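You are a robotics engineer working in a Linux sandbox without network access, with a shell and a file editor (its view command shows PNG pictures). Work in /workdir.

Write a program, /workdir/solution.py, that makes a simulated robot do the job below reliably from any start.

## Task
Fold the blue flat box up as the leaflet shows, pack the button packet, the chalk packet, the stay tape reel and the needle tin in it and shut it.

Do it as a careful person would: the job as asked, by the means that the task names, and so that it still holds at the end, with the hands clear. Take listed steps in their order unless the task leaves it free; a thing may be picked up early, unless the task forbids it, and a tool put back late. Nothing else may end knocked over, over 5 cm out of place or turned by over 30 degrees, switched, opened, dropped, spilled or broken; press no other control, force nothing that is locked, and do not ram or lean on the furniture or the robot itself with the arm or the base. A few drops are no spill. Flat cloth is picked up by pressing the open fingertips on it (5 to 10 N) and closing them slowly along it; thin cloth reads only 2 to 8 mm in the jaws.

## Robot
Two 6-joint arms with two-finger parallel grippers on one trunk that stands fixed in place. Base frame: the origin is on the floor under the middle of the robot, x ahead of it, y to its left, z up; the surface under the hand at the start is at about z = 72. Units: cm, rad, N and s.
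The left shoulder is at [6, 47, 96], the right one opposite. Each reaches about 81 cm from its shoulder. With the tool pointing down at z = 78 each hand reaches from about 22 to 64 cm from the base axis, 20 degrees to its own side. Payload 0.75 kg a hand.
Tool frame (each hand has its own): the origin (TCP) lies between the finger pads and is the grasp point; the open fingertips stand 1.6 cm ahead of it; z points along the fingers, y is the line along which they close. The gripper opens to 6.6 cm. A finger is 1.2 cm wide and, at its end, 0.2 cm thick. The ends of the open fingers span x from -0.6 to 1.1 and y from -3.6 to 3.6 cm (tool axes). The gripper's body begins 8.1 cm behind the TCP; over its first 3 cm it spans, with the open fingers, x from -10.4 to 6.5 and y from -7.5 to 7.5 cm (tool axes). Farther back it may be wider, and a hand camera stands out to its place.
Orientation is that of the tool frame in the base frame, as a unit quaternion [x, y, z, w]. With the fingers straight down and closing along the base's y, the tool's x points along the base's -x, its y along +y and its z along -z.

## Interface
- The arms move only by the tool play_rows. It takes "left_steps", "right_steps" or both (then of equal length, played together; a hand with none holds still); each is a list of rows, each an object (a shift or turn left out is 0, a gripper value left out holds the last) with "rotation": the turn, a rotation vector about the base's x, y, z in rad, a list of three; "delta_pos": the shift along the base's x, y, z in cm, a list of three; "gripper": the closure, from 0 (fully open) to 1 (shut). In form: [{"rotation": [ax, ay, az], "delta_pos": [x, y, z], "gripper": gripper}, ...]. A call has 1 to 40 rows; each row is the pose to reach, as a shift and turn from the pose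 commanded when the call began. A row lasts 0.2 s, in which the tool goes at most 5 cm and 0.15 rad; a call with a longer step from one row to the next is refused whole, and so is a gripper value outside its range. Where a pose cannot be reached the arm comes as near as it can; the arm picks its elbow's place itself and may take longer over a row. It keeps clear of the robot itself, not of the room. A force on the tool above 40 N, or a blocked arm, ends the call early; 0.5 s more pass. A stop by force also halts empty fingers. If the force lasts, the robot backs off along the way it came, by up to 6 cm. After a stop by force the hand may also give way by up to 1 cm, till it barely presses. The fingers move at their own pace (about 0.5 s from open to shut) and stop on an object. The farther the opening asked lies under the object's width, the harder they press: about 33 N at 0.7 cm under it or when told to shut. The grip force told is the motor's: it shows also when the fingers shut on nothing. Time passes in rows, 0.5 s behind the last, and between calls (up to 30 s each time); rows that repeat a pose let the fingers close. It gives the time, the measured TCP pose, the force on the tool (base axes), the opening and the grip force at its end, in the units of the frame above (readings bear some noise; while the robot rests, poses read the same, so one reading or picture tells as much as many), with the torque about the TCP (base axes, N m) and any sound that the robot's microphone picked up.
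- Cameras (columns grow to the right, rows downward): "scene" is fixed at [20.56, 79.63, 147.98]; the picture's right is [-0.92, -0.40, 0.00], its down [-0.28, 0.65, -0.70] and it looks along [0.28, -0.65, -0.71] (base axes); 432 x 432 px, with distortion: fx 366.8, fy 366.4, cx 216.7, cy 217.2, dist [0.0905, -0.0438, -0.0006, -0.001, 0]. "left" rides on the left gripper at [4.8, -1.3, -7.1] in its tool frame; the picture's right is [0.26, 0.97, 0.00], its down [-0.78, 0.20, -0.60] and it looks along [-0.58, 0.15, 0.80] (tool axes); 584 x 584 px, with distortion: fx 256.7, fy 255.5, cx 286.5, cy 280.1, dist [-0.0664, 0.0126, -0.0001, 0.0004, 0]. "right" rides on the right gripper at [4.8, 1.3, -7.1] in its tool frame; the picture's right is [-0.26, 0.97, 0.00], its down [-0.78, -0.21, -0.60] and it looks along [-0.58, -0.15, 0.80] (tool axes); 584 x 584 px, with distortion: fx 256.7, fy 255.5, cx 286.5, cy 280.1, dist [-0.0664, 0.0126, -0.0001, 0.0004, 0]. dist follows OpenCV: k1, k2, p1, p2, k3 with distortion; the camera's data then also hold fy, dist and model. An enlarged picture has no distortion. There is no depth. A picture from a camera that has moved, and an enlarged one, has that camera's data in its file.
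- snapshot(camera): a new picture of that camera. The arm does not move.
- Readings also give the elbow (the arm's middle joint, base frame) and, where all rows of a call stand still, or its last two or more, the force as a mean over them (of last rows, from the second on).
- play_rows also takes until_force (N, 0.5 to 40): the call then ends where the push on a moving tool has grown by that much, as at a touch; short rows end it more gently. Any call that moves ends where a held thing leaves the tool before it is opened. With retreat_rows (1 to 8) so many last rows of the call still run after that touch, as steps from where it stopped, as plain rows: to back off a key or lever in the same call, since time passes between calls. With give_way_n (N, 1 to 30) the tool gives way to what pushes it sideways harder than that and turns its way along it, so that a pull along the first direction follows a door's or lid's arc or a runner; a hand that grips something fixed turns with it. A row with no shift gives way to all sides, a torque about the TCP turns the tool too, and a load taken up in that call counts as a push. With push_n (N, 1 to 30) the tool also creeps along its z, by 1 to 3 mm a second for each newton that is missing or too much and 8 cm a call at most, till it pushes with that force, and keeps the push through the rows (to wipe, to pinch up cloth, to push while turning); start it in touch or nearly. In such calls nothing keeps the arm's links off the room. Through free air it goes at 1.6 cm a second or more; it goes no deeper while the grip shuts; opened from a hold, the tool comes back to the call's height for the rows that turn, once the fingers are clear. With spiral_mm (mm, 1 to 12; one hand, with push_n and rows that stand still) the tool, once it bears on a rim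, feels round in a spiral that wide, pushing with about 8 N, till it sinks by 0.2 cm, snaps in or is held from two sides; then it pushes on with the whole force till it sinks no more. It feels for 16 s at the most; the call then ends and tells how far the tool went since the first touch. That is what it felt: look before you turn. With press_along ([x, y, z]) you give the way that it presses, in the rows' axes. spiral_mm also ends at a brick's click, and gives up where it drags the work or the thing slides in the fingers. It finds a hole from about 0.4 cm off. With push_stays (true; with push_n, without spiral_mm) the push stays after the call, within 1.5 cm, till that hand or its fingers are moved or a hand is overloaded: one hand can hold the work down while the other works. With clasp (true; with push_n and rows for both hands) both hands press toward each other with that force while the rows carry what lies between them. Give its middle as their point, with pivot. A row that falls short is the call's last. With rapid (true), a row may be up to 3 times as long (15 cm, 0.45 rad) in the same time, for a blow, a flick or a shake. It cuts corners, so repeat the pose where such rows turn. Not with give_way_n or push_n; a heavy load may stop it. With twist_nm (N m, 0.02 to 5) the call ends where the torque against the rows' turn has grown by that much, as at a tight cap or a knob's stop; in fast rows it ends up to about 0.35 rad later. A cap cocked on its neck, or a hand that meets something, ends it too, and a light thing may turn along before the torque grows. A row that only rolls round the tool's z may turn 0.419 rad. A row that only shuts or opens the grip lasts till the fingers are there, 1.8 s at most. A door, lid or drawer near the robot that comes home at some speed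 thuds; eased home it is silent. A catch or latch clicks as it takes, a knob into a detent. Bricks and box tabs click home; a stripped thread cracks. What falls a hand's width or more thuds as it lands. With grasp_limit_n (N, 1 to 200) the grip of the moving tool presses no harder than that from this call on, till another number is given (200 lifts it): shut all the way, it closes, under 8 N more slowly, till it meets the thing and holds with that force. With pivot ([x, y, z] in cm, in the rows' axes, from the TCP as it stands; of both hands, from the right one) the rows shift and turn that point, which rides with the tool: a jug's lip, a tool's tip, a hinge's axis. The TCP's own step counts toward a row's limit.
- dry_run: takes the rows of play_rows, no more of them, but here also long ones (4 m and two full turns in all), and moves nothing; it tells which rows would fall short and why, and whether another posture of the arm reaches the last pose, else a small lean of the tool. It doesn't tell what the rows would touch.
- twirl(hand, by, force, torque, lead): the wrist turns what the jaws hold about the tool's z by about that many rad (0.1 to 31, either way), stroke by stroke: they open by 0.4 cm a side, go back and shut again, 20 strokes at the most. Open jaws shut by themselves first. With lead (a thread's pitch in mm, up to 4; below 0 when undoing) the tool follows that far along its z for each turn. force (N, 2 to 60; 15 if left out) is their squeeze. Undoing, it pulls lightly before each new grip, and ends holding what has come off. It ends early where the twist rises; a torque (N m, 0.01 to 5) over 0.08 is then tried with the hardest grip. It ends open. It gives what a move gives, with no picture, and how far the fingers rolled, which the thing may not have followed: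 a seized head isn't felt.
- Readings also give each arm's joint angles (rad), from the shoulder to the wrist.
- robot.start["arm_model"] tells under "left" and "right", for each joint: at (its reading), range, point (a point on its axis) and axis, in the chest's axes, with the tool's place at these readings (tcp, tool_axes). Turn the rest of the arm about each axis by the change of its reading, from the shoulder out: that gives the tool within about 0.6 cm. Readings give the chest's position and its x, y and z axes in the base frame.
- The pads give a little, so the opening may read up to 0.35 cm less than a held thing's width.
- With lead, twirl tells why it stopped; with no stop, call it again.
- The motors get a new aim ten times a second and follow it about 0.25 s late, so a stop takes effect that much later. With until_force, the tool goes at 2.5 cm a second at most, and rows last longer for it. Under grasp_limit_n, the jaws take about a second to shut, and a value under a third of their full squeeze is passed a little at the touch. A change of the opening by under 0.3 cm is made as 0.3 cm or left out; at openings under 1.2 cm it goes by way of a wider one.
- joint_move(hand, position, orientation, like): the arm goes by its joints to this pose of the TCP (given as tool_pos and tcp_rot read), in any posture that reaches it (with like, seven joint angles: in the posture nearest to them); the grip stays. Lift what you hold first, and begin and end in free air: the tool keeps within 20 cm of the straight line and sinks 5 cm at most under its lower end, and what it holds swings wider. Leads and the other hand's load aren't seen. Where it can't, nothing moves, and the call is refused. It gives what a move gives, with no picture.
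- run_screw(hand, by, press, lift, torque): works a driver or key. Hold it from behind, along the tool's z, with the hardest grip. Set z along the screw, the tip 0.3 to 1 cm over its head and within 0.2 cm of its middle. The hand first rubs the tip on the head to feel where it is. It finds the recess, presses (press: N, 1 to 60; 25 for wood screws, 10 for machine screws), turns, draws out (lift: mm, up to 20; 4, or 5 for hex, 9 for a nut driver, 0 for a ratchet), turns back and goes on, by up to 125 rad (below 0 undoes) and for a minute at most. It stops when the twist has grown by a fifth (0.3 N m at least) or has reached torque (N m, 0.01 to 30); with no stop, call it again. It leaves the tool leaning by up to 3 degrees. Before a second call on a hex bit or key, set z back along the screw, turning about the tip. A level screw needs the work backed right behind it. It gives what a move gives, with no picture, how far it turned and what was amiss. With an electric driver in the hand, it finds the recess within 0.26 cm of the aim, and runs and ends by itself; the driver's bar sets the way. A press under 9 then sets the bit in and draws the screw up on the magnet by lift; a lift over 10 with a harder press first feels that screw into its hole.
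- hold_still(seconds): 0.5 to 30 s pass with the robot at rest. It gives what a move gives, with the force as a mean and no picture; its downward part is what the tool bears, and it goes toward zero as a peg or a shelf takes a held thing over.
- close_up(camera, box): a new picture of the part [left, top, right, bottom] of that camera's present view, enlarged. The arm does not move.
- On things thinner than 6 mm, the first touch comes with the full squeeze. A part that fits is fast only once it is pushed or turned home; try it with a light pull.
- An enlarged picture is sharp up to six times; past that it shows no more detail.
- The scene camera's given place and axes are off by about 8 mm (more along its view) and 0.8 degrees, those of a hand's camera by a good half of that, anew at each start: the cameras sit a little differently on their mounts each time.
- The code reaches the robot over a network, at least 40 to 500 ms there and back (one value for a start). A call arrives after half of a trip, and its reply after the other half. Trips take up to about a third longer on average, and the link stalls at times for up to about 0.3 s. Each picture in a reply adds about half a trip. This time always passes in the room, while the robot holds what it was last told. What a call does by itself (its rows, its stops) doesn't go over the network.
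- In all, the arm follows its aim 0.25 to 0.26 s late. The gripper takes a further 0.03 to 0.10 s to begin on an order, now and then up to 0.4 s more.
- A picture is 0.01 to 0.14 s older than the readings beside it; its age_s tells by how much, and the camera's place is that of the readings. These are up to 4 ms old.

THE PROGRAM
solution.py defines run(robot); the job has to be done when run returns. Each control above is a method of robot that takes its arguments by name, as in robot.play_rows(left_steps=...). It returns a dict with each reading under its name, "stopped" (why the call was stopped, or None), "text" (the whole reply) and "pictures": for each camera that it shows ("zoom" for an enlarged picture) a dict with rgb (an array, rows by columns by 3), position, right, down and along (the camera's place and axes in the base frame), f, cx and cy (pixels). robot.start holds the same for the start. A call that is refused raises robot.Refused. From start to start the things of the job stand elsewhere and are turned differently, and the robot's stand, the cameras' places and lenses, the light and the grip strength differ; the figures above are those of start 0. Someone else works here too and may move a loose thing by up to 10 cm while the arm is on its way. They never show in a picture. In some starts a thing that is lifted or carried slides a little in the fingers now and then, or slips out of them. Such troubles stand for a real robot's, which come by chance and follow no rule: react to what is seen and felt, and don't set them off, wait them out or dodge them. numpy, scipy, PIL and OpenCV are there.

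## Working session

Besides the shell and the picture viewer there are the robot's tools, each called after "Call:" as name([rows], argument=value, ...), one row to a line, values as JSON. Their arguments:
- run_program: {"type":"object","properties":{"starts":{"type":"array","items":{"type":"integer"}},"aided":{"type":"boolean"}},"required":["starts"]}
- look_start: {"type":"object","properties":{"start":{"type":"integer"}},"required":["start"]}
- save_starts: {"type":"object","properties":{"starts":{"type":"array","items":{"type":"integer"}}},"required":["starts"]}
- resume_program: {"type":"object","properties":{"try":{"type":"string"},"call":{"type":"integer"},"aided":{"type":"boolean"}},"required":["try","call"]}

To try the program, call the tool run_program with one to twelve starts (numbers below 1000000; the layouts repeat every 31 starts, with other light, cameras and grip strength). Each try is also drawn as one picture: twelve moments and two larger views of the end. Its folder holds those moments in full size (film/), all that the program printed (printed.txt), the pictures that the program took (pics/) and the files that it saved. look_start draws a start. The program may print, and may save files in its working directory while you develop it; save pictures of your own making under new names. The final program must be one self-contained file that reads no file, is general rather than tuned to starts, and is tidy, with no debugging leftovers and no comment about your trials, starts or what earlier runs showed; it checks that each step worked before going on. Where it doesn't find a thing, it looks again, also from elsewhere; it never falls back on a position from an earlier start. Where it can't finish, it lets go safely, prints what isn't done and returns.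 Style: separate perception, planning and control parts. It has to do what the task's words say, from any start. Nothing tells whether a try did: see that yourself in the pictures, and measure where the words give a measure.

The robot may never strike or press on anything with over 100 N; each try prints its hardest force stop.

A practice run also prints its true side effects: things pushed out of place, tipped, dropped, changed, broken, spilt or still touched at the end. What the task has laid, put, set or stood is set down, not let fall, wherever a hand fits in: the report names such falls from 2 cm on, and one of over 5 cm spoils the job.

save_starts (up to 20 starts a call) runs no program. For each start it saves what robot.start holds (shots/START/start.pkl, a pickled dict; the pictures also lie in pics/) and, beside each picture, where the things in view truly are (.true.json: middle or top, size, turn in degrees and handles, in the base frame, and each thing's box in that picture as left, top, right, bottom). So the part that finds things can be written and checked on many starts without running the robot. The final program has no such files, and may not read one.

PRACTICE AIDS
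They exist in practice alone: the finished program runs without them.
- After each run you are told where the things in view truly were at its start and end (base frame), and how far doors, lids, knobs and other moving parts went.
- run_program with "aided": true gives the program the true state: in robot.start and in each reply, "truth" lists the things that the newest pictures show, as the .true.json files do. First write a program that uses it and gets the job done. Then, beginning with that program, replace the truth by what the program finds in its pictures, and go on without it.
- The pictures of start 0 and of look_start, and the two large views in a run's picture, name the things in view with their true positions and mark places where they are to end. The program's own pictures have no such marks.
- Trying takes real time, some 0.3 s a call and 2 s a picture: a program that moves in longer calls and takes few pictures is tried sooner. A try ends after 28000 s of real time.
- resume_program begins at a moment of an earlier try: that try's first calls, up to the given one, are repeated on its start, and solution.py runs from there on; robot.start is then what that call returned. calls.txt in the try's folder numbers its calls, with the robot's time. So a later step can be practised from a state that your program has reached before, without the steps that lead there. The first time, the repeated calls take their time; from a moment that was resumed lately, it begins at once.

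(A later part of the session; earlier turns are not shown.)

```bash
cd /workdir; cat src/h_reach.py src/i_sites.py src/k_arm.py
```

```text
# ---------------------------------------------------------------- planning: what an arm can do, and where

PLATFORM_FRONT, PLATFORM_HEIGHT = 17.5, 12.0
TIGHTEST_ELBOW = 2.87
HAND_POINTS = np.array([[x, y, z] for x in (-3, 3) for y in (-7.5, 7.5) for z in (-8.1, -11)]
                       + [[-10.4, y, z] for y in (-2.3, 2.3) for z in (-8.1, -12)] + [[6.5, 0, -7]]
                       + [[x, y, -20] for x in (-4, 4) for y in (-4, 4)])


def stacked(poses):
    return np.array([pose.p for pose in poses]), np.array([pose.R for pose in poses])


def tool_at(tip, z, y):
    """The tool pose with the middle between the fingertips at this point."""
    R = axes_from(z, y)
    return Pose(tip - R @ [TIP_X, 0, TIP_Z], R)


def map_values(grid, points):
    cells = np.int32((points[..., :2] - GRID_ORIGIN) / CELL + 0.5)
    return grid[np.clip(cells[..., 1], 0, len(grid) - 1), np.clip(cells[..., 0], 0, grid.shape[1] - 1)]


class Room:
    """What the hands and the carton have to keep clear of."""

    UNKNOWN_HEIGHT = 10.0

    def __init__(self):
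        self.edge, self.far = PLATFORM_FRONT, 62.0
        self.free = np.zeros(GRID_X.shape, np.uint8)
        self.space = np.zeros(GRID_X.shape, np.float32)
        self.heights = np.zeros(GRID_X.shape, np.float32)

    def learn(self, bare, carton):
        """Take in the bare table: its near edge, the leaflet's foot, and where things may stand."""
        under = cv2.dilate(covered_cells(carton.corners().values()), disc(3))
        labels = cv2.connectedComponents(bare | under | self.free)[1]
        self.free = np.uint8(labels == np.median(labels[under > 0]))
        rows = (bare & self.free)[np.abs(GRID_Y[:, 0] - 20) < 35] > 0
        self.edge = float(np.percentile(GRID_X[0, rows[rows.any(1)].argmax(1)], 20))
        self.free[GRID_X < self.edge + 2] = 1
        blocked = (self.free == 0) & (GRID_X > 55) & (np.abs(GRID_Y - 25) < 15)
        self.far = float(GRID_X[blocked].min(initial=75.0))
        self.space = cv2.distanceTransform(self.free, cv2.DIST_L2, 5) * CELL
        self.heights = np.float32(self.space < 1.0) * self.UNKNOWN_HEIGHT

    def lower(self, outline, height):
        """Note that nothing within this outline stands higher."""
        cells = covered_cells([outline]) > 0
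        self.heights[cells] = np.minimum(self.heights[cells], height)

    def clearance(self, p, R):
        """For tool poses, the least room left round the hand's body, in cm."""
        points = p[..., None, :] + np.einsum("...ij,nj->...ni", R, HAND_POINTS)
        x, y, z = np.moveaxis(points - TABLE_Z * EZ, -1, 0)
        gaps = [z + 1.5 - map_values(self.heights, points), np.maximum(x - PLATFORM_FRONT, z - PLATFORM_HEIGHT),
                np.maximum(self.far - x + 0.25 * z, -15 - y)]
        return np.min(gaps, (0, -1))

    def berth(self, points):
        """For sets of the carton's points, the least room left round them, in cm."""
        return np.minimum(map_values(self.space, points), points[..., 0] - PLATFORM_FRONT).min(-1)


def path_merit(linkage, room, p, R):
    """For paths (second last axis of p): the joints along the better wrist posture, and an ease from 1 down.

    Below 0 the path is out of reach, runs into a joint's limit or the room, or spins the wrist too fast.
    """
    first = linkage.solve(p[..., 0, :], R[..., 0, :, :])[0]
    clear = room.clearance(p, R).min(-1) / 3.0
    options = []
    for start in (first, linkage.flipped(first)):
        q, spare = linkage.track(p, R, start)
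        jerk = np.abs(np.diff(q, axis=-2, prepend=q[..., :1, :])).max((-1, -2))
        terms = [clear, (spare.min(-1) - 1.0) / 7.0, (linkage.slack(q).min(-1) - 0.08) / 0.4, (0.75 - jerk) / 0.5,
                 (TIGHTEST_ELBOW - q[..., 2].max(-1)) / 0.25]
        options.append((q, np.minimum(np.min(terms, 0), 1.0) - 0.03 * np.abs(q[..., 3]).mean(-1)))
    (q0, ease0), (q1, ease1) = options
    return np.where((ease0 >= ease1)[..., None, None], q0, q1), np.maximum(ease0, ease1)


def view_poses(mount, target, distance, slopes):
    """Tool poses from which the hand camera has the target just above the fingertips."""
    sight_in_tool = unit(mount.R @ [0, -0.22, 1])
    poses = []
    for slope in slopes:
        for bearing in np.arange(0, 360, 45 if slope < 80 else 120):
            sight = -np.array([cosd(slope) * cosd(bearing), cosd(slope) * sind(bearing), sind(slope)])
            for roll in np.arange(0, 360, 45):
                R = axes_from(sight, [cosd(roll), sind(roll), 0]) @ axes_from(sight_in_tool, EY).T
                if R[2, 2] < -0.55:
                    poses.append(Pose(target - distance * sight - R @ mount.p, R))
    return poses


def reachable_views(linkage, room, poses, floor):
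    """Those of the poses that are easy to reach and keep the fingers above this height, with their joints."""
    p, R = stacked(poses)
    q, ease = path_merit(linkage, room, p[:, None], R[:, None])
    good = np.flatnonzero((ease > 0.3) & (p[:, 2] > floor) & (np.abs(q[:, 0, 3]) < 1.9))
    return [poses[i] for i in good], q[good, 0]


def calibration_postures(linkage, room, mount, target, start, count):
    """Postures that show the target and differ from each other as much as may be, in a handy order."""
    _, options = reachable_views(linkage, room, view_poses(mount, target, 28, (50, 70)), TABLE_Z + 12)
    options = options[np.abs(options[:, 5]) < 2.4]
    chosen, weights = [start], np.array([2, 2, 2, 1, 2, 0.7])
    for _ in range(min(count, len(options))):
        gaps = np.min([np.linalg.norm((options - q) * weights, axis=1) for q in chosen], 0)
        chosen.append(options[gaps.argmax()])
    return sorted(chosen[1:], key=lambda q: q[3] + 0.3 * q[5])


def telling_view(tracker, room, hand, template, start, folds, taken):
    """The posture from which the hand camera tells most about these folds and the carton's place."""
    carton, mount = tracker.carton, tracker.mount(hand)
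    corners = carton.corners()
    target = np.mean([corners[name].mean(0) for name in ["floor", *folds]], 0)
    poses, options = reachable_views(tracker.linkages[hand], room, view_poses(mount, target, 27, (52, 68)),
                                     ceiling(carton))
    if not poses:
        return None
    nearby = np.argsort(np.abs(options - start).sum(1))[:32]
    placed, merits = carton.placements(), []
    for index in nearby:
        camera = poses[index] @ mount
        chosen, points, _, _ = visible_rim(carton, camera.p)
        pixels = template.project(points, camera)
        seen = template.in_view(pixels, 10) & (sample(template.fingers, pixels[None], 1.0)[0] < 0.1)
        merit = np.log(seen.sum() + 5.0) - 0.12 * np.abs(options[index] - start).sum()
        for name in folds:
            swing = np.cross(placed[name].R @ PANELS[name].axis, points - placed[name](PANELS[name].hinge))
            motion = np.linalg.norm(template.project(points + 0.02 * swing, camera) - pixels, axis=1)
            merit += 0.5 * np.log((motion ** 2)[seen & RIM_MOVED_BY[chosen, FOLDS.index(name)]].sum() + 1) / len(folds)
        merits.append(merit - sum(3 * np.exp(-np.linalg.norm(camera.p - eye) / 12) for eye in taken))
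    return options[nearby[np.argmax(merits)]]


# ---------------------------------------------------------------- planning: ways to move, and sites for the carton

HAND_BOXES = np.array([[(-3.0, -7.5, -11.0), (3.0, 7.5, -8.1)], [(-10.4, -2.3, -12.0), (0.0, 2.3, -8.1)],
                       [(3.5, -3.0, -9.0), (6.5, 3.0, -6.0)], [(-4.0, -4.0, -22.0), (4.0, 4.0, -11.0)]])


def rim_points(carton, every=3):
    placed = list(carton.placements().values())
    R, p = np.array([pose.R for pose in placed]), np.array([pose.p for pose in placed])
    return np.einsum("nij,nj->ni", R[RIM_PANEL[::every]], RIM_POINT[::every]) + p[RIM_PANEL[::every]]


def hand_gap(pose, points):
    """How near the hand's body comes to any of the points."""
    local = pose.inverse()(points)[:, None]
    return np.maximum(HAND_BOXES[:, 0] - local, local - HAND_BOXES[:, 1]).max(-1).min()


def ceiling(carton):
    """The height at which the fingers pass over the carton and the small things on the table."""
    return max(TABLE_Z + 9, rim_points(carton)[:, 2].max() + 4.5)


class Way:
    """One way to make a move: the tool's poses, led in from above, and the carton's state at each."""

    def __init__(self, poses, states, lead=5.0, cost=0.0, clears=None, **details):
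        self.poses, self.states, self.cost = poses, states, cost
        self.hover = poses[0].shifted(-lead * poses[0].R[:, 2])
        self.top = self.hover.shifted(EZ * max(0.0, (clears or ceiling(states[0])) - self.hover.p[2]))
        self.__dict__.update(details)

    def fits(self):
        """Whether the hand's body keeps off the carton."""
        pairs = list(zip([self.hover] + self.poses, self.states[:1] + self.states))
        return min(hand_gap(pose, rim_points(state)) for pose, state in pairs[::2] + pairs[-1:]) > 0.2

    def outline(self):
        states = self.states[::max(1, len(self.states) // 5)] + self.states[-1:]
        points = np.vstack([rim_points(state, 5) for state in states])
        return points[np.unique(np.round(points[:, :2] / 2), axis=0, return_index=True)[1]]

    def merit(self, linkage, room, shifts=np.zeros((1, 3)), turns=np.eye(3)[None]):
        """The joints along the way and its ease, for the carton as it lies or moved by each turn and shift."""
        p, R = stacked(densified([self.top, self.top, self.hover, *self.poses], 2.0))
        return path_merit(linkage, room, np.einsum("gij,nj->gni", turns, p) + shifts[:, None], turns[:, None] @ R)


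def easiest(ways, linkage, room, start):
    """Index, first posture and ease of the best of the ways, for an arm in the start posture."""
    rated = [(index, *way.merit(linkage, room)) for index, way in enumerate(ways) if way.fits()]
    if not rated:
        return None, None, -1.0
    index, q, ease = max(rated, key=lambda r: (
        min(r[2][0], 0.6) - ways[r[0]].cost * (r[2][0] > 0.1) - 0.02 * np.abs(r[1][0, 0] - start).sum()))
    return index, q[0, 0], float(ease[0])


def slide(carton, shift, yaw, shares):
    """Turns and shifts (shares along the last axis) that slide the carton by so much, spinning about its middle."""
    middle = rim_points(carton).mean(0)
    turns = spin(2, np.radians(np.multiply.outer(yaw, shares)))
    return turns, middle + np.asarray(shift)[..., None, :] * shares[:, None] - turns @ middle


class Sites:
    """Places on the table that the carton could be slid to, and how well each suits some moves."""

    def __init__(self, carton, room, yaws=np.arange(-240, 241, 8)):
        self.carton, self.room = carton, room
        grid = np.array([(x, y, 0, yaw) for x in range(26, 57, 2) for y in range(0, 52, 2) for yaw in yaws], float)
        self.travels, self.yaws = (grid[:, :3] - rim_points(carton).mean(0)) * [1, 1, 0], grid[:, 3]
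        self.turns, self.shifts = (a[:, 0] for a in slide(carton, self.travels, self.yaws, np.ones(1)))
        self.keep(self.moved(carton.pose.p[None])[:, 0, 0] > room.edge + 4)
        self.keep(room.berth(self.moved(rim_points(carton, 5))) > 1.0)

    def moved(self, points):
        return np.einsum("gij,nj->gni", self.turns, points) + self.shifts[:, None]

    def keep(self, chosen):
        self.travels, self.yaws, self.turns, self.shifts = (
            a[chosen] for a in (self.travels, self.yaws, self.turns, self.shifts))

    def ease(self, ways, linkage, wanted):
        """At each of the wanted sites, the ease of the best of the ways."""
        best = np.where(wanted, 0.0, 1.0)
        for way in filter(Way.fits, ways):
            roomy = np.minimum(self.room.berth(self.moved(way.outline())) / 4,
                               (self.moved(stacked(way.poses)[0])[..., 0].min(1) - self.room.edge - 3) / 4)
            open_ = np.flatnonzero((roomy > best) & (best < 0.6))
            if len(open_):
                ease = way.merit(linkage, self.room, self.shifts[open_], self.turns[open_])[1] - way.cost
                best[open_] = np.maximum(best[open_], np.minimum(ease, roomy[open_]))
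        return best * wanted

    def access(self, tools, linkage):
        """For each site, the ease of sliding the carton there with the hand in the best of these poses."""
        turns, shifts = slide(self.carton, self.travels, self.yaws, np.linspace(0, 1, 16))
        points = rim_points(self.carton, 7)
        berths = self.room.berth(np.einsum("gsij,nj->gsni", turns, points) + shifts[:, :, None])
        eases = [path_merit(linkage, self.room, turns @ tool.p + shifts, turns @ tool.R)[1] for tool in tools]
        return np.where(berths.min(1) >= np.minimum(0.5, berths[:, 0] - 0.3), np.max(eases, 0), -1.0)

    def distances(self, travel=(0, 0, 0), yaw=0.0):
        return np.linalg.norm(self.travels - travel, axis=1) + 0.25 * np.abs(self.yaws - yaw)

    def pose(self, index):
        return Pose(self.shifts[index], self.turns[index]) @ self.carton.pose


# ---------------------------------------------------------------- control: the arms

class Body:
    """The link to the robot, with its latest readings."""

    def __init__(self, robot):
        self.robot, self.readings, self.clicks = robot, dict(robot.start), 0

    def call(self, control, **arguments):
        try:
            reply = getattr(self.robot, control)(**arguments)
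        except self.robot.Refused as refusal:
            raise Trouble(f"{control} was refused: {refusal}") from None
        self.readings.update(reply)
        self.clicks += sum(line.count("click") for line in reply["text"].splitlines() if line.startswith("heard"))
        return reply

    def joints(self, hand):
        return np.array(self.readings[hand + "_joint angles"])[JOINTS]

    def read_pose(self, hand):
        return Pose(self.readings[hand + "_tool_pos"],
                    Rotation.from_quat(self.readings[hand + "_tcp_rot"]).as_matrix())

    def picture(self, camera, data):
        return Picture(camera, data, None if camera == "scene" else self.joints(camera))


class Arm:
    """One arm, driven in true poses: the tracker's joint offsets are taken out of every command."""

    def __init__(self, body, tracker, hand):
        self.body, self.tracker, self.hand = body, tracker, hand
        self.linkage = tracker.linkages[hand]

    @property
    def joints(self):
        return self.body.joints(self.hand) + self.tracker.offsets(self.hand)

    @property
    def pose(self):
        as_read = self.linkage.tool(self.body.joints(self.hand))
        return self.linkage.tool(self.joints) @ as_read.inverse() @ self.body.read_pose(self.hand)

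    @property
    def opening(self):
        return self.body.readings[self.hand + "_grip_width"]

    @property
    def force(self):
        return np.array(self.body.readings[self.hand + "_wrist_force"])

    @property
    def torque(self):
        return np.array(self.body.readings[self.hand + "_wrist_torque"])

    def fingertip(self, side):
        return self.pose([TIP_X, side * self.opening / 2, TIP_Z])

    def play(self, poses, openings=None, holding=False, **options):
        """Pass through the poses, one to a row; False if stopped by a force or, when holding, by a lost grip."""
        joints, _ = self.linkage.track(np.array([pose.p for pose in poses]), np.array([pose.R for pose in poses]),
                                       self.joints)
        anchor = last = self.body.read_pose(self.hand)
        aims = []
        for q, opening in zip(joints, np.broadcast_to(np.nan if openings is None else openings, len(poses))):
            aim = self.linkage.tool(q - self.tracker.offsets(self.hand))
            aims += [(pose, opening) for pose in densified([last, aim], ROW_SHIFT, ROW_TURN)]
            last = aim
        releases = 0 if holding else 3
        while aims:
            rows = []
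            for aim, opening in aims[:40]:
                rows.append({"delta_pos": (aim.p - anchor.p).tolist(),
                             "rotation": rotvec_of(aim.R @ anchor.R.T).tolist()})
                if np.isfinite(opening):
                    rows[-1]["gripper"] = float(np.clip(1 - opening / FULL_OPENING, 0, 1))
            stopped = self.body.call("play_rows", **{self.hand + "_steps": rows}, **options)["stopped"]
            if not stopped:
                anchor, aims = aim, aims[40:]
            elif releases and "left the tool" in stopped:
                anchor, releases = self.body.read_pose(self.hand), releases - 1
                aims = aims[np.argmin([pose_gap(anchor, pose) for pose, _ in aims[:40]]):]
            else:
                return False
        return True

    def glide(self, *poses, step=2.0, opening=None, rest=1, **options):
        """Go straight from pose to pose, at most step cm to a row."""
        path = densified([self.pose, *poses], step)
        return self.play(path + path[-1:] * rest, opening, **options)

    def settle(self, pose, within=0.12, tries=4):
        """Take out what the soft joints leave of a move."""
        for _ in range(tries):
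            if pose_gap(self.pose, pose) < within:
                break
            self.glide(pose)

    def loaded(self, force):
        """The pose to command so that the tool, held where it is, pushes with this much more force."""
        tool, points, axes = self.linkage.chain(self.joints)
        torques = np.cross(axes, tool.p - points) @ np.asarray(force) / 100
        return self.linkage.tool(self.joints + torques / JOINT_STIFFNESS) @ tool.inverse() @ self.pose

    def press(self, force, within=2.5):
        """Bear down on what the tool touches till it pushes back with this force; False if it does not."""
        for _ in range(6):
            missing = force - self.force
            if np.linalg.norm(missing) < within:
                return True
            self.play([self.loaded(-0.8 * missing) if self.force[2] > 7 else self.pose.shifted(-0.25 * EZ)] * 2)
        return False

    def unload(self):
        self.play([self.loaded(self.force)] * 2)

    def wait(self, seconds):
        self.body.call("hold_still", seconds=seconds)

    def grip(self, opening, **options):
        return self.play([self.pose], opening, **options)

    def swing(self, joints):
        """Go through free air to a posture; False if the robot finds no way there."""
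        as_read = joints - self.tracker.offsets(self.hand)
        pose = self.linkage.tool(as_read)
        try:
            reply = self.body.call("joint_move", hand=self.hand, position=pose.p.tolist(),
                                   orientation=Rotation.from_matrix(pose.R).as_quat().tolist(),
                                   like=np.insert(as_read, 2, 0.0).tolist())
        except Trouble:
            return False
        if reply["stopped"]:
            raise Trouble("the arm met something on its way")
        return True

    def snapshot(self):
        picture = self.body.picture(self.hand, self.body.call("snapshot", camera=self.hand)["pictures"][self.hand])
        picture.hide_fingers(self.tracker.mount(self.hand), self.opening, 6)
        return picture
```

```bash
cd /workdir; cat src/l_packing.py src/m_bench.py src/n_folder.py
```

```text
# ---------------------------------------------------------------- planning: packing and shutting

PLACES = [(-3.9, 3.6), (3.9, 3.6), (-3.9, -2.4), (3.9, -2.4)]
LEANS = (0, 15, -15, 28, -28, 40, -40)
HOOK_OPENING, NUDGE_OPENING = 5.5, 4.0
CARRY_Z = TABLE_Z + 8.5
SHUT = {"back wall": 90.0, "lid": 90.0, "lid flap": 90.0, "left lid wing": 88.0, "right lid wing": 88.0}


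def grip_pose(foot, azimuth, lean):
    """The tool at an item's flanks: closing along this azimuth in the item's frame, and leaning about that line."""
    across = turn_deg(EZ, azimuth)[:, 0]
    down = turn_deg(across, lean) @ -EZ
    return foot @ tool_at(1.15 * EZ + 0.65 * down / cosd(lean), down, across)


def pick_ways(carton, item, others, lean):
    """Grips on an item whose fingers keep off the other items and the carton."""
    azimuths = range(0, 360, 30 if item.is_round else 90)
    things = np.vstack([rim_points(carton, 1)] + [other.pose(other.outline()[0]) for other in others])
    ways = []
    for azimuth in azimuths:
        pose = grip_pose(item.pose, azimuth, lean)
        fingers = pose([[TIP_X, side * 3.7, TIP_Z - 0.5] for side in (-1, 1)])
        gap = np.linalg.norm((fingers[:, None] - things)[..., :2], axis=-1).min()
        if gap > 0.5:
            span = item.width if azimuth % 180 else item.length
            cost = max(0.0, 1.5 - gap) / 3 + (span - item.width) / 10 + abs(lean) / 300
            ways.append(Way([pose], [carton], 4.5, cost, CARRY_Z, azimuth=azimuth, span=span))
    return ways


def place_ways(carton, place, lean):
    """Lower an item straight down to its place, with the fingers closing parallel to the front wall."""
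    foot = carton.pose @ Pose([*place, CARD / 2])
    ways = []
    for azimuth in (0, 180):
        pose = grip_pose(foot, azimuth, lean)
        shank = carton.pose.inverse()(pose.p - 3.0 / cosd(lean) * pose.R[:, 2])
        if shank[1] > -4.6:
            ways.append(Way([pose.shifted(7 * EZ), pose], [carton] * 2, 0.0, abs(lean) / 300, CARRY_Z, foot=foot))
    return ways


def lid_slope(carton):
    return carton.angles["back wall"] + carton.angles["lid"]


def hook_pose(carton, flip, steepest):
    """The upper fingertip lies on the outside of the lid, the lower one behind the back wall."""
    crease, slope = carton.crease("back wall"), lid_slope(carton)
    along = np.interp(slope, [72, 100], [11.7, 5.0])
    overhang = (PANELS["lid"].length - along) * np.tan(np.radians(max(0.0, 200 - steepest - slope)))
    standoff = CARD / 2 + np.interp(slope, [110, 150], [0.25, 0.05]) + overhang
    point = crease.inverse()(carton.placements()["lid"](PANELS["lid"].hinge + [0, along, -standoff]))[[0, 2]]
    backing = np.degrees(np.arcsin(np.clip((CARD / 2 - point[0]) / HOOK_OPENING, 0, 1)))
    return fork_pose(crease, flip, -1, point, min(steepest, 180 - backing), HOOK_OPENING)


def lid_at(carton, lid, flap=None):
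    return carton.changed({"back wall": 90.0, "lid": lid, "lid flap": flap or carton.angles["lid flap"]})


def hook_ways(carton):
    """From behind, push the back wall up and the lid over till it is ajar; later follow it down."""
    upright = carton.changed({"back wall": 88.0, "lid": np.clip(carton.angles["lid"], 12.0, 55.0)})
    raising = morph(carton.changed({"lid": carton.angles["lid"] - 7}), upright, lid_at(carton, 60), step=4.0)
    states = raising + [lid_at(carton, 78, 100), lid_at(carton, 88, 90)]
    return [Way([hook_pose(state, flip, steepest) for state in states], states, cost=cost)
            for steepest, cost in ((135, 0.0), (125, 0.1)) for flip in FLIPS]


def nudge_ways(carton):
    """From the front, back the tray; then bend the flap in and lead it past the double wall; then press the lid."""
    def on_flap(state, gap=0.0):
        placed = state.placements()["lid flap"]
        corner = 0.5 * abs(placed.R[:, 2] @ carton.pose.R @ [0, sind(elevation), cosd(elevation)])
        return carton.pose.inverse()(placed(PANELS["lid flap"].hinge + [0, 1.9, -CARD / 2 - corner - gap]))

    ajar, shut = lid_at(carton, 60), carton.changed(SHUT)
    tucking = morph(ajar, lid_at(carton, 60, 108), lid_at(carton, 76, 108))
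    ways = []
    for elevation, cost in ((45, 0.0), (35, 0.05), (57, 0.15)):
        ahead = np.array([0, cosd(elevation), -sind(elevation)])
        backing = np.array([0, -7.65 - 0.5 * sind(elevation), 3.2])
        parts = {"back": ([backing], [carton]),
                 "tuck": ([backing - 4 * ahead, [0, -10.5, 11.5], on_flap(ajar, 2.0)] + [on_flap(s) for s in tucking],
                          [ajar] * 3 + tucking),
                 "clear": ([on_flap(tucking[-1]) - 3.5 * ahead], tucking[-1:]),
                 "press": ([[0, -7.0, 9.0], [0, -5.0, 5.8]], [shut] * 2)}
        for flip in FLIPS:
            poses = {name: [carton.pose @ tool_at(np.array(tip), ahead, flip * EX) for tip in tips]
                     for name, (tips, _) in parts.items()}
            ways.append(Way(sum(poses.values(), []), sum((states for _, states in parts.values()), []), cost=cost,
                            parts=poses, clears=TABLE_Z + 9))
    return ways


def shutting_ease(sites, linkages):
    ease = sites.ease(nudge_ways(sites.carton), linkages["right"], np.ones(len(sites.yaws), bool))
    return np.minimum(ease, sites.ease(hook_ways(sites.carton), linkages["left"], ease > 0.1))


def packing_scores(sites, linkages, places, grips):
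    """Scores each site by how many items can be brought to it, and by how well it then suits the shutting.

    The grips tell for each item by which hand and lean it can be picked up, and with what ease.
    """
    shutting = np.clip(shutting_ease(sites, linkages) / 0.5, 0, 1)
    if not grips:
        return 3 * shutting
    wanted = np.abs(wrap_deg(sites.yaws + sites.carton.pose.yaw)) < 60
    placing = {(place, hand, lean): sites.ease(place_ways(sites.carton, place, lean), linkages[hand], wanted)
               for place in places for hand, lean in {key for options in grips for key in options}}
    packing = [{place: np.max([0 * shutting] + [np.minimum(ease, placing[place, hand, lean])
                                                for (hand, lean), ease in options.items()], 0) for place in places}
               for options in grips]
    scores = np.max([sum(np.interp(item[place], [0.08, 0.15, 0.5], [0, 1, 1.5]) for item, place in zip(packing, order))
                     for order in permutations(places)], 0)
    return scores + 2 * shutting * (scores > 1)


# ---------------------------------------------------------------- control: looking and getting about

PARKED = {"left": (28.0, 52.0, 104.0), "right": (28.0, -42.0, 104.0)}


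class Bench:
    """The two arms at the table, with all that is known of it."""

    def __init__(self, robot):
        self.body = body = Body(robot)
        self.first = {name: body.picture(name, data) for name, data in robot.start["pictures"].items()}
        hands = ("left", "right")
        chest = np.array(robot.start["chest position"])
        self.tracker = Tracker({hand: Linkage(robot.start["arm_model"][hand], chest) for hand in hands},
                               {hand: body.read_pose(hand).inverse() @ self.first[hand].pose for hand in hands})
        self.arms = {hand: Arm(body, self.tracker, hand) for hand in hands}
        self.left, self.right = self.arms.values()
        self.room, self.board = Room(), None
        for hand in hands:
            self.first[hand].hide_fingers(self.tracker.mount(hand), FULL_OPENING, 20)

    @property
    def carton(self):
        return self.tracker.carton

    def swing_is_clear(self, arm, start, end):
        poses = [arm.linkage.tool(q) for q in np.linspace(start, end, 14)[1:-1]]
        p, R = stacked(poses)
        lowest = (p[:, None] + np.einsum("nij,mj->nmi", R, HAND_POINTS))[..., 2].min()
        floor = min(ceiling(self.carton), arm.linkage.tool(start).p[2], arm.linkage.tool(end).p[2]) - 1.0
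        return self.room.clearance(p, R).min() > 1 and min(p[:, 2].min(), lowest + 2) > floor

    def travel(self, arm, joints):
        """Take the hand through free air to a posture, higher up or by a detour if need be; False if it cannot."""
        start = arm.joints
        routes = [[joints]] + [[(start + joints) / 2 - [0, rise, 0, 0, 0, 0], joints] for rise in (0.2, 0.4, 0.6)]
        clear = [route for route in routes if all(self.swing_is_clear(arm, *leg) for leg in zip([start] + route, route))]
        routes = (clear or routes[-1:])[:2] + [[self.parked(arm), joints]]
        return any(all(arm.swing(posture) for posture in route) for route in routes)

    @staticmethod
    def parked(arm):
        return arm.linkage.solve(np.array(PARKED[arm.hand]), axes_from(-EZ, EY))[0]

    def park(self, arm):
        self.travel(arm, self.parked(arm))

    def leave(self, arm, back):
        """Draw the fingers back along themselves, then rise over the carton and open them."""
        drawn = arm.pose.shifted(-back * arm.pose.R[:, 2])
        arm.glide(drawn, rest=0)
        arm.glide(drawn.shifted(EZ * max(0.5, ceiling(self.carton) + 1 - drawn.p[2])), opening=FULL_OPENING,
                  rest=2, grasp_limit_n=200)

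    def scene_picture(self, points=None, margin=30):
        """A picture from the fixed camera, enlarged to show just these points if any are given."""
        if points is None:
            return self.body.picture("scene", self.body.call("snapshot", camera="scene")["pictures"]["scene"])
        whole = self.first["scene"]
        pixels = whole.project(points, self.tracker.camera(whole)[0])
        size = min(np.ptp(pixels, axis=0).max() + margin, whole.size.min() - 1)
        corner = np.clip((pixels.min(0) + pixels.max(0) - size) / 2, 0, whole.size - 1 - size)
        reply = self.body.call("close_up", camera="scene", box=[int(v) for v in (*corner, *(corner + size))])
        return self.body.picture("scene", reply["pictures"]["zoom"])

    def tour(self, arm, target, count):
        """Pictures of the target out of several postures, which also show where the fingertips are."""
        pictures = []
        for posture in calibration_postures(arm.linkage, self.room, self.tracker.mount(arm.hand), target,
                                            arm.joints, count):
            if self.travel(arm, posture):
                pictures.append(arm.snapshot())
        self.tracker.fit_fingertips(arm.hand, pictures)
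        for picture in pictures:
            picture.hide_fingers(self.tracker.mount(arm.hand), FULL_OPENING, 6)
        return pictures

    def survey(self):
        """Find the flat blank, learn the left arm's errors on it, and map the free table round it."""
        self.park(self.right)
        self.park(self.left)
        overviews = [self.first["scene"], self.first["left"], self.scene_picture(), self.left.snapshot()]
        guesses = blank_guesses(self.tracker, overviews)
        if not guesses:
            raise Trouble("the flat box was not found")
        self.tracker.carton = guesses[0]
        pictures = self.tour(self.left, self.carton.pose([0, 3, 0]), 7)
        self.park(self.left)
        pictures.append(self.scene_picture(rim_points(self.carton)))
        if fit_blank(self.tracker, pictures) < 0.5:
            raise Trouble("the flat box was not made out")
        bare = bare_table(self.tracker, overviews + pictures)
        self.room.learn(bare, self.carton)
        self.board = find_board(self.tracker, overviews + pictures, bare)
        if self.board:
            self.room.lower(self.board(rectangle(BOARD_SIDE + 7, BOARD_SIDE + 7)), 3.0)

    def look(self, arm, cartons, shift, yaw, folds):
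        """Find the carton anew. It should be like the first of the cartons, within these cm and degrees."""
        priors = [self.tracker.expecting(carton, shift, yaw, folds) for carton in cartons]
        self.tracker.adopt(priors[0])
        loose = [name for name in FOLDS if self.tracker.doubt(name) > 4]
        pictures, eyes = [], []
        for count in range(1, 6):
            posture = telling_view(self.tracker, self.room, arm.hand, self.first[arm.hand], arm.joints, loose, eyes)
            if posture is not None:
                self.travel(arm, posture)
                eyes.append(arm.linkage.tool(posture)(self.tracker.mount(arm.hand).p))
                pictures.append(arm.snapshot())
            if posture is None or count == 3:
                pictures.append(self.scene_picture(rim_points(self.carton), 90))
                priors += [prior.expecting(prior.carton, 6, 25, {name: 20 for name in loose}) for prior in priors]
            if count > 1:
                self.tracker.adopt(max((follow_carton(prior, pictures) for prior in priors),
                                       key=lambda trial: rim_share(trial, pictures)))
                self.tracker.adopt(self.tracker.expecting(self.carton, 0, 0, {}))
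                if is_convincing(self.tracker, pictures, loose):
                    return
        if rim_share(self.tracker, pictures) < 0.4:
            raise Trouble("the box was lost from sight")

    def glance(self, arm):
        """Whether the carton still lies where it did, by a picture that also sharpens its place."""
        pictures = [arm.snapshot()]
        hits, total = self.tracker.agreement(pictures, lenient=True)
        found = follow_carton(self.tracker.expecting(self.carton, 3, 10, {}), pictures)
        moved = pose_gap(found.carton.pose, self.carton.pose) > 0.6 and found.agreement(pictures)[0] > 1.2 * hits + 8
        if moved or hits < 0.3 * total - 10:
            return False
        self.tracker.adopt(self.tracker.expecting(self.carton, 0.1, 0.3, {}))
        self.tracker.fit(pictures, (5, 4, 3))
        return True

    def reach(self, arm, plan):
        """Bring the open hand over the start of the best way that the plan gives; None if the carton has moved."""
        index, posture, ease = easiest(plan(self.carton), arm.linkage, self.room, arm.joints)
        if ease < -0.05 or not self.travel(arm, posture):
            raise Trouble("the box lies out of reach")
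        if not self.glance(arm):
            self.look(arm, [self.carton], 5, 20, {})
            return None
        ways = plan(self.carton)
        return ways[min(index, len(ways) - 1)]


# ---------------------------------------------------------------- control: folding

class Mishap(Exception):
    """A handling broke off; it may be tried again after a new look."""


class Folder(Bench):
    """Folds the blank up with the left hand, move by move, looking after each at what it has done."""

    MOST_TRIES = {"pry": 8, "pinch": 5, "roll": 4, "squeeze": 3, "press": 4, "drag": 5}

    def __init__(self, robot):
        super().__init__(robot)
        self.tries = Counter()

    @property
    def locked(self):
        """The double wall's two tabs click as they go home."""
        return self.body.clicks >= 2 or (self.tries["press", "wall top"] >= 3 and is_rolled(self.carton))

    def fold(self):
        while move := next_move(self.carton, self.tries, self.locked, self.room, self.left.linkage, self.left.joints):
            self.perform(move)

    def perform(self, move):
        arm = self.left
        if self.tries[move.key] >= (25 if move.goal else self.MOST_TRIES[move.skill]):
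            raise Trouble(f"the {move.name} would not go where it should")
        way = self.reach(arm, move.plan)
        if way is None:
            return
        self.tries[move.key] += 1
        before = self.carton
        try:
            getattr(self, move.skill)(arm, way)
        except Mishap:
            arm.unload()
            arm.grip(arm.opening + 2.0, grasp_limit_n=200)
            self.leave(arm, 4.0)
        after = before.changed(move.outcome, move.goal)
        spreads = {name: 3.0 for name in FOLDS if before.angles[name] > 3}
        spreads.update({name: 8 + 0.3 * abs(angle - before.angles[name]) for name, angle in move.outcome.items()})
        if move.outcome is LOCKED:
            spreads.update({name: 12.0 for name in lineage("inner wall")})
        halfway = before.changed(SPRUNG) if move.outcome is LOCKED else between(before, after, 0.5)
        self.look(arm, [after, halfway, before], 1.5, 8, spreads)

    @staticmethod
    def play(arm, poses, openings=None, **options):
        if not arm.play(poses, openings, **options):
            raise Mishap

    def descend(self, arm, way, pose, opening):
        """From over the way's start to this pose just short of the carton."""
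        if not arm.glide(way.hover, pose, opening=opening, grasp_limit_n=200):
            raise Mishap
        arm.settle(pose, 0.15, 2)

    def pry(self, arm, way):
        axis, holding = way.crease.R[:, 1], 25 * EZ + 6 * way.crease.R[:, 0]

        def lean(degrees, closing=0.0):
            over = Pose.about(arm.fingertip(-way.flip), -axis * np.radians(degrees))
            pose = over @ arm.loaded(0.6 * (arm.force - holding))
            return pose.shifted(-way.flip * pose.R[:, 1] * closing / 2)

        opening = way.openings[0] + 0.5
        above = pry_pose(way.crease, way.inset, way.leans[0] + 1.3, opening, way.flip, 0.4)
        self.descend(arm, way, above, opening)
        self.play(arm, [above.shifted(-0.65 * EZ)] * 2)
        arm.press(holding, 3.5)
        flat = way.states[0].angles[way.name] < 8
        for _ in range(5 * flat):
            if arm.torque @ axis > 0.25:
                break
            self.play(arm, [lean(0.9)])
        self.play(arm, [arm.pose], opening - 1.8, grasp_limit_n=5)
        for _ in range(7 * flat):
            if arm.torque @ axis < 0.12:
                break
            self.play(arm, [lean(-0.55)])
        seat = arm.opening - way.openings[0]
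        for stage, width in enumerate(way.openings[1:] + seat):
            holding = (25 - 2 * stage) * EZ + max(0, 6 - 2 * stage) * way.crease.R[:, 0]
            step = lean(way.leans[stage + 1] - way.leans[stage], way.openings[stage] - way.openings[stage + 1])
            self.play(arm, [step], width - 1.6, grasp_limit_n=min(6 + stage, 8))
            if arm.opening < width - 1.0:
                break
        else:
            arm.wait(4)
        arm.play([arm.loaded(arm.force).shifted(0.3 * EZ)] * 2)
        clear = arm.pose.shifted(0.5 * EZ + 0.5 * way.flip * arm.pose.R[:, 1])
        arm.play([clear] * 2, min(FULL_OPENING, arm.opening + 1.4), grasp_limit_n=200)
        self.leave(arm, 5.0)

    def take(self, arm, way):
        """Slip the fingers round the panel's rim and shut them."""
        entry, first = way.poses[0], way.poses[1].shifted(0.1 * EZ)
        self.descend(arm, way, entry.shifted(-(way.hold.depth + 0.8) * entry.R[:, 2]), way.opening)
        if not arm.glide(entry, step=1.0):
            raise Mishap
        if way.scoops:
            raised = first.shifted(way.flip * first.R[:, 1] * (way.opening - CARD) / 2)
            poses = [entry.toward(raised, k / 3) for k in (1, 2, 3)] + [raised.toward(first, k / 3) for k in (1, 2, 3)]
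            self.play(arm, poses + [first] * 2, way.opening * np.array([1, 1, 1, 0.66, 0.33, 0, 0, 0]))
        else:
            self.play(arm, [first] * 3, 0.0)
        if arm.opening < 0.08 + way.hold.thickness / 2:
            raise Mishap

    def lead(self, arm, way):
        """Lead the pinched panel along the way's legs, keeping the carton pressed to the table where they ask."""
        lift = 0.1
        for leg in way.legs:
            lift = lift if leg.lift is None else leg.lift
            count = len(leg.states) - 1
            for indices in np.array_split(np.arange(1, count + 1), max(1, round(count / leg.stage))):
                poses = [way.hold.pose(leg.states[index], way.flip).shifted(lift * EZ) for index in indices]
                self.play(arm, poses + poses[-1:], holding=True)
                if arm.opening < 0.08:
                    raise Mishap
                if leg.bear is not None:
                    lift += np.clip((arm.force[2] - leg.bear) / 30, -0.3, 0.4)
            if leg.press:
                arm.press(leg.press * EZ, 3.5)
            if leg.pause:
                arm.wait(leg.pause)
                if arm.force[2] > 10:
                    arm.unload()

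    def pinch(self, arm, way):
        self.take(arm, way)
        self.lead(arm, way)
        arm.play([arm.pose] * 3, 2.2 + way.hold.thickness)
        self.leave(arm, way.hold.depth + 1.5)

    def drag(self, arm, way):
        self.descend(arm, way, way.poses[0].shifted(0.4 * EZ), 5.0)
        self.play(arm, [way.poses[0].shifted(-0.1 * EZ)] * 2)
        arm.press(14 * EZ, 4)
        for pose in way.poses[2::2] + way.poses[-1:] * 3:
            aim = Pose([*pose.p[:2], arm.pose.p[2] + np.clip((arm.force[2] - 14) / 30, -0.3, 0.3)], pose.R)
            if not arm.glide(aim, step=1.0):
                raise Mishap
        arm.unload()
        self.leave(arm, 2.0)

    def roll(self, arm, way):
        self.body.clicks = 0
        self.take(arm, way)
        self.lead(arm, way)
        for last, (finger, *key) in zip(way.keys, way.keys[1:]):
            count = int(max(abs(key[1] - last[2]) / 6, abs(key[2] - last[3]) / 0.4, 2)) + 1
            points, elevations, openings = (np.linspace(a, b, count + 1) for a, b in zip(last[1:], key))
            poses = [fork_pose(way.crease, way.flip, finger, *row) for row in zip(points, elevations, openings)][1:]
            self.play(arm, poses + poses[-1:] * 2, [*openings, openings[-1]])
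        self.clamp(arm, way)

    def squeeze(self, arm, way):
        self.descend(arm, way, way.poses[0].shifted(5.2 * EZ), 5.0)
        if not arm.glide(way.poses[0], step=1.0):
            raise Mishap
        self.clamp(arm, way)

    def clamp(self, arm, way):
        """Squeeze the foot of the double wall, rocking the hand so that the tabs slide over the floor."""
        pose = fork_pose(way.crease, way.flip, 1, (CARD / 2, 0.9), 90, 1.2)
        for rock in (0, 9, -4, 11, -4, 0):
            if arm.opening > 0.95 or rock == 0:
                self.play(arm, [Pose.about(way.crease.p, way.crease.R[:, 1] * np.radians(rock)) @ pose] * 3, 0.0)
        arm.play([pose] * 3, 2.6)
        self.leave(arm, 5.5)

    def press(self, arm, way):
        self.descend(arm, way, way.poses[0].shifted(0.1 * EZ), 1.5)
        self.play(arm, [way.poses[0].shifted(-0.6 * EZ)] * 2)
        for force in (12, 24):
            arm.press(force * EZ, 4.0)
        arm.unload()
        self.leave(arm, 2.0)
```

```bash
cd /workdir; cat src/f_search.py; cat tmp/t.py tmp/i.py tmp/p.py; cat dev/x.py; ls runs | tail -20
```

```text
# ---------------------------------------------------------------- perception: finding the carton

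CELL = 0.5
GRID_X, GRID_Y = np.meshgrid(np.arange(-10, 100, CELL), np.arange(-70, 90, CELL))
GRID_ORIGIN = np.array([GRID_X[0, 0], GRID_Y[0, 0]])


def seen_from_above(picture, camera, image, height=TABLE_Z, outside=0.0):
    """A map of the picture laid out on the level grid at this height."""
    points = np.stack([GRID_X, GRID_Y, np.full_like(GRID_X, height)], -1)
    pixels = picture.project(points, camera)
    sight = points - camera.p
    pixels[sight @ camera.R[:, 2] < 0.45 * np.linalg.norm(sight, axis=-1)] = -9
    return sample(image, pixels, outside)


def shape_matches(votes, outlines, yaws):
    """For each yaw: the best mean vote that the outlines cover, the yaw, and where they then lie."""
    half, matches = int(np.linalg.norm(np.vstack(outlines)[:, :2], axis=1).max() / CELL) + 2, []
    padded = np.pad(np.float32(votes), half)
    for yaw in yaws:
        shape = np.zeros((2 * half + 1, 2 * half + 1), np.float32)
        for outline in outlines:
            corners = outline[:, :2] @ turn_deg(EZ, yaw)[:2, :2].T
            cv2.fillConvexPoly(shape, np.int32((corners / CELL + half) * 16), 1.0, shift=4)
        _, score, _, cell = cv2.minMaxLoc(cv2.matchTemplate(padded, shape, cv2.TM_CCORR))
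        matches.append((score / shape.sum(), yaw, np.array(cell) * CELL + GRID_ORIGIN))
    return sorted(matches, key=lambda match: -match[0])


def blank_guesses(tracker, pictures):
    """The two likeliest poses of the flat blank, end for end; none if too little of it shows."""
    votes = np.mean([seen_from_above(picture, tracker.camera(picture)[0], (2 * picture.card - 1) * (1 - picture.hidden))
                     for picture in pictures], 0)
    matches = shape_matches(votes, [panel.outline for panel in PANELS.values()], np.arange(-180, 180, 4.0))
    other = next(match for match in matches if abs(wrap_deg(match[1] - matches[0][1])) > 120)
    return [Carton.on_table(*place, yaw) for score, yaw, place in (matches[0], other) if score > 0.15]


def rim_share(tracker, pictures, fold=None):
    hits, total = tracker.agreement(pictures, fold=fold, lenient=not fold)
    return hits / max(total, 8 if fold else 60)


def fit_blank(tracker, pictures):
    """Set the tracker, calibration and all, by pictures of the flat blank; gives the share of the rim found."""
    trials = []
    for guess in blank_guesses(tracker, pictures):
        trials.append(copy.copy(tracker))
        trials[-1].carton = guess
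        trials[-1].fit(pictures, (40, 40, 30, 30, 20, 20, 14, 10, 7, 5, 3, 3))
    tracker.adopt(max(trials, key=lambda trial: rim_share(trial, pictures), default=tracker))
    return rim_share(tracker, pictures)


class Silhouettes:
    """Scores how well a carton's outline covers the blue in some pictures."""

    SHRINK = 3

    def __init__(self, tracker, pictures):
        self.views = [(picture, tracker.camera(picture)[0], cv2.resize(
            (2 * picture.card - 1) * (1 - picture.hidden), None, fx=1 / self.SHRINK, fy=1 / self.SHRINK,
            interpolation=cv2.INTER_AREA)) for picture in pictures]

    def score(self, carton):
        outlines = [np.linspace(c, np.roll(c, -1, 0), 3, endpoint=False, axis=1).reshape(-1, 3)
                    for c in carton.corners().values()]
        points, cuts = np.vstack(outlines), np.cumsum([len(outline) for outline in outlines])[:-1]
        total = 0.0
        for picture, camera, votes in self.views:
            pixels = np.clip((picture.project(points, camera) + 0.5) / self.SHRINK - 0.5, -1e3, 1e3)
            shape = np.zeros(votes.shape, np.uint8)
            for outline in np.split(np.int32(pixels * 16), cuts):
                cv2.fillPoly(shape, [outline], 1, shift=4)
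            total += votes[shape > 0].sum()
        return total

    def climb(self, carton, folds, steps=(4.0, 2.0, 1.0, 0.5, 0.25)):
        """The best cover near this carton, by shifting it, turning it and bending the named folds."""
        def varied(base, kind, amount):
            if kind in FOLDS:
                return base.changed({kind: base.angles[kind] + 6 * amount})
            shift, yaw = {"x": (EX, 0), "y": (EY, 0), "yaw": (0 * EX, 3)}[kind]
            return base.changed(pose=Pose(base.pose.p + amount * shift, turn_deg(EZ, yaw * amount) @ base.pose.R))

        best = self.score(carton)
        for step in steps:
            for _ in range(8):
                before = best
                for kind in ["x", "y", "yaw"] + (list(folds) if step <= 2.0 else []):
                    for trial in (varied(carton, kind, step), varied(carton, kind, -step)):
                        score = self.score(trial)
                        if score > best + 3:
                            best, carton = score, trial
                            break
                if best == before:
                    break
        return carton


def scan_fold(tracker, pictures, carton, name, span):
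    """The carton with one fold set to where its edges show best."""
    def merit(angle):
        hits, total = tracker.agreement(pictures, carton.changed({name: angle}), name)
        return (hits - 0.35 * total) - 4 * ((angle - tracker.carton.angles[name]) / span) ** 2

    angles = tracker.carton.angles[name] + np.arange(-span, span + 1, 3.0)
    return carton.changed({name: max(angles[(angles > -25) & (angles < 185)], key=merit)})


def follow_carton(prior, pictures):
    """A copy of the tracker that is brought up to date with new pictures."""
    loose = [name for name in FOLDS if prior.doubt(name) > 4]
    rough, tracker = copy.copy(prior), copy.copy(prior)
    rough.fit(pictures, (10, 7, 5, 3), Silhouettes(prior, pictures).climb(prior.carton, loose))
    guess = rough.carton
    for name in loose:
        guess = scan_fold(prior, pictures, guess, name, min(3 * prior.doubt(name), 100))
    tracker.fit(pictures, (6, 5, 4, 3, 3), guess)
    return tracker


def is_convincing(tracker, pictures, folds):
    """Whether most of the rim lies on edges, also that of each of these folds."""
    shown = [name for name in folds if tracker.agreement(pictures, fold=name)[1] > 8]
    return rim_share(tracker, pictures) > 0.62 and all(rim_share(tracker, pictures, name) > 0.3 for name in shown)
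import zlib,pickle,glob,sys,types,json,time
exec(''.join(open(f).read() for f in sorted(glob.glob('/workdir/src/*.py'))))
np.set_printoptions(precision=2,suppress=True,linewidth=190)
def bench(run,name):
    r=(str(run).split('s')+['*'])[:2]
    f=glob.glob(f'/workdir/runs/{int(r[0]):03d}_start{r[1]}/ck_{name}_*.pk?')[0]; d=open(f,'rb').read(); d=pickle.loads(d if f[-1]=='l' else zlib.decompress(d)); B=Folder(types.SimpleNamespace(start=d['start']))
    B.body.readings.update(d['readings']); t=B.tracker; t.errors=d['errors']; t.cov=d['cov']; t.carton=Carton(Pose(*d['carton'][0]),d['carton'][1]); B.room.__dict__.update(d['room']); B.extra=d['extra']; m=d.get('more')
    if m: B.tries=Counter(m['tries']); B.body.clicks=m['clicks']; B.board=Pose(*m['board']) if m['board'] else None
    return B
def shot(s):
    st=pickle.load(open(f'/workdir/shots/{s}/start.pkl','rb')); B=Bench(types.SimpleNamespace(start=st)); T={}
    for f in glob.glob(f'/workdir/shots/{s}/pics/*.true.json'):
        d=json.load(open(f)); d=d if isinstance(d,list) else d.get('things',d)
        for t in d: T[t['name']]=t
    b=T['blue flat box']; B.tracker.carton=Carton.on_table(*b['centre'][:2],b['yaw']); B.T=T
    B.room.learn(bare_table(B.tracker,[B.first['scene']]),B.carton); return B
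def survey_pics(run):
    r=(str(run).split('s')+['*'])[:2]
    return [Picture(c,d,j) for c,j,d in pickle.load(open(glob.glob(f'/workdir/runs/{int(r[0]):03d}_start{r[1]}/pics.pkl')[0],'rb'))]
def truth(s):
    T={}
    for f in glob.glob(f'/workdir/shots/{s}/pics/*.true.json'):
        d=json.load(open(f)); d=d if isinstance(d,list) else d.get('things',d)
        for t in d: T[t['name']]=t
    return T
def topview(a): return np.ascontiguousarray(a[::-1,::-1].swapaxes(0,1)[::1,:])
def layout(s):
    B=shot(s); T=B.T; bd=T.get('trimmings board') or dict(centre=np.mean([T[n]['centre'] for n in('button packet','chalk packet')],0),yaw=T['chalk packet']['yaw']); P=Pose(bd['centre'],turn_deg(EZ,bd['yaw'])); e=B.room.edge
    bare=bare_table(B.tracker,[B.first['scene']])|np.uint8((GRID_X>e)&(GRID_X<max(64,e+43))&(GRID_Y<50)&(GRID_Y>bd['centre'][1]-14))
    bare[covered_cells([P(rectangle(17,17))])>0]=0; B.room=Room(); B.room.learn(bare,B.carton); B.room.lower(P(rectangle(24,24)),3); return B
exec(open('/workdir/tmp/t.py').read())
import os
ims=[]
S=sorted(int(d) for d in os.listdir('/workdir/shots'))
print(S)
for s in S[:20]:
    st=pickle.load(open(f'/workdir/shots/{s}/start.pkl','rb')); T=truth(s); c=np.mean([T[n]['centre'] for n in('button packet','chalk packet') if n in T],0)
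    p=Picture('right',st['pictures']['right']); g=np.linspace(-9,9,200); X,Y=np.meshgrid(g,g); P=np.stack([c[0]-Y,c[1]-X,0*X+74.5],-1)
    ims.append(cv2.remap(p.rgb,*np.float32(p.project(P,p.pose)).transpose(2,0,1),cv2.INTER_LINEAR))
cv2.imwrite('/workdir/tmp/s.png',np.vstack([np.hstack(ims[i:i+5]) for i in range(0,20,5)])[...,::-1])
print({k:v for k,v in truth(0).items() if 'box' not in k})
exec(open('/workdir/tmp/t.py').read())
ang={**LOCKED,'left back ear':90,'right back ear':90,'back wall':40,'lid flap':65,'left lid wing':84,'right lid wing':84}
for s in map(int,sys.argv[1:]):
    B=layout(s); t0=time.time(); c=B.carton.changed(ang); L=B.tracker.linkages; items=wanted_items()
    for it in items: it.pose=Pose([*B.T[it.name]['centre'][:2],72.8],turn_deg(EZ,B.T[it.name]['yaw'])) if it.name in B.T else None
    items=[i for i in items if i.pose]
    far=c.changed(pose=Pose([200,0,72]))
    jobs=[]
    for it,pl in zip(items,PLACES):
        g=[(h,l,easiest(pick_ways(far,it,[o for o in items if o is not it],l),L[h],B.room,B.arms[h].joints)[2]) for l in LEANS for h in('right','left')]
        jobs.append({(h,l):e for h,l,e in g if e>0.1})
    S=Sites(c,B.room,np.arange(-180,180,8)); e=shutting_ease(S,L); t1=time.time(); sc=packing_scores(S,L,PLACES,jobs); b=np.argmax(sc+.01*e)
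    P=S.pose(b); print(s,f'edge {B.room.edge:.0f} board',np.mean([i.pose.p[:2] for i in items],0).round(),len(items),'n',len(S.yaws),'shut>.3',(e>.3).sum(),f'max {e.max():.2f} best {sc[b]:.2f} n {(sc>sc[b]-.2).sum()} at',P.p[:2].round(),round(P.yaw),f'e {e[b]:.2f}',[''.join(sorted({h[0] for h,_ in g}))+'%.1f'%max(g.values(),default=0) for g in jobs],f'{t1-t0:.1f} {time.time()-t1:.1f}',flush=True)
_leave=Bench.leave
def leave(B,arm,back):
    _leave(B,arm,back)
    if 'lid' in FRESH and TRUTH['lid']['centre'][2]>74 and B.carton.angles['back wall']<10:
        log('STUCK',TRUTH['lid'],arm.fingertip(1),arm.fingertip(-1),arm.pose.R); handpic(B,arm); peek(B,arm.pose.p,14); raise Halt
Bench.leave=leave
def experiment(B):
    def stop(B,m):
        global VERB
        VERB=('BW','LID') if m.name in('back wall',) else 0
    STOP[0]=stop
    B.fold()
    checkpoint(B,'folded')
044_start19
045_start19
046_start19
047_start19
048_start19
049_start19
050_start0
050_start10
050_start14
050_start15
050_start3
050_start8
051_start13
051_start15
052_start13
053_start13
054_start13
055_start13
056_start13
057_start13
```

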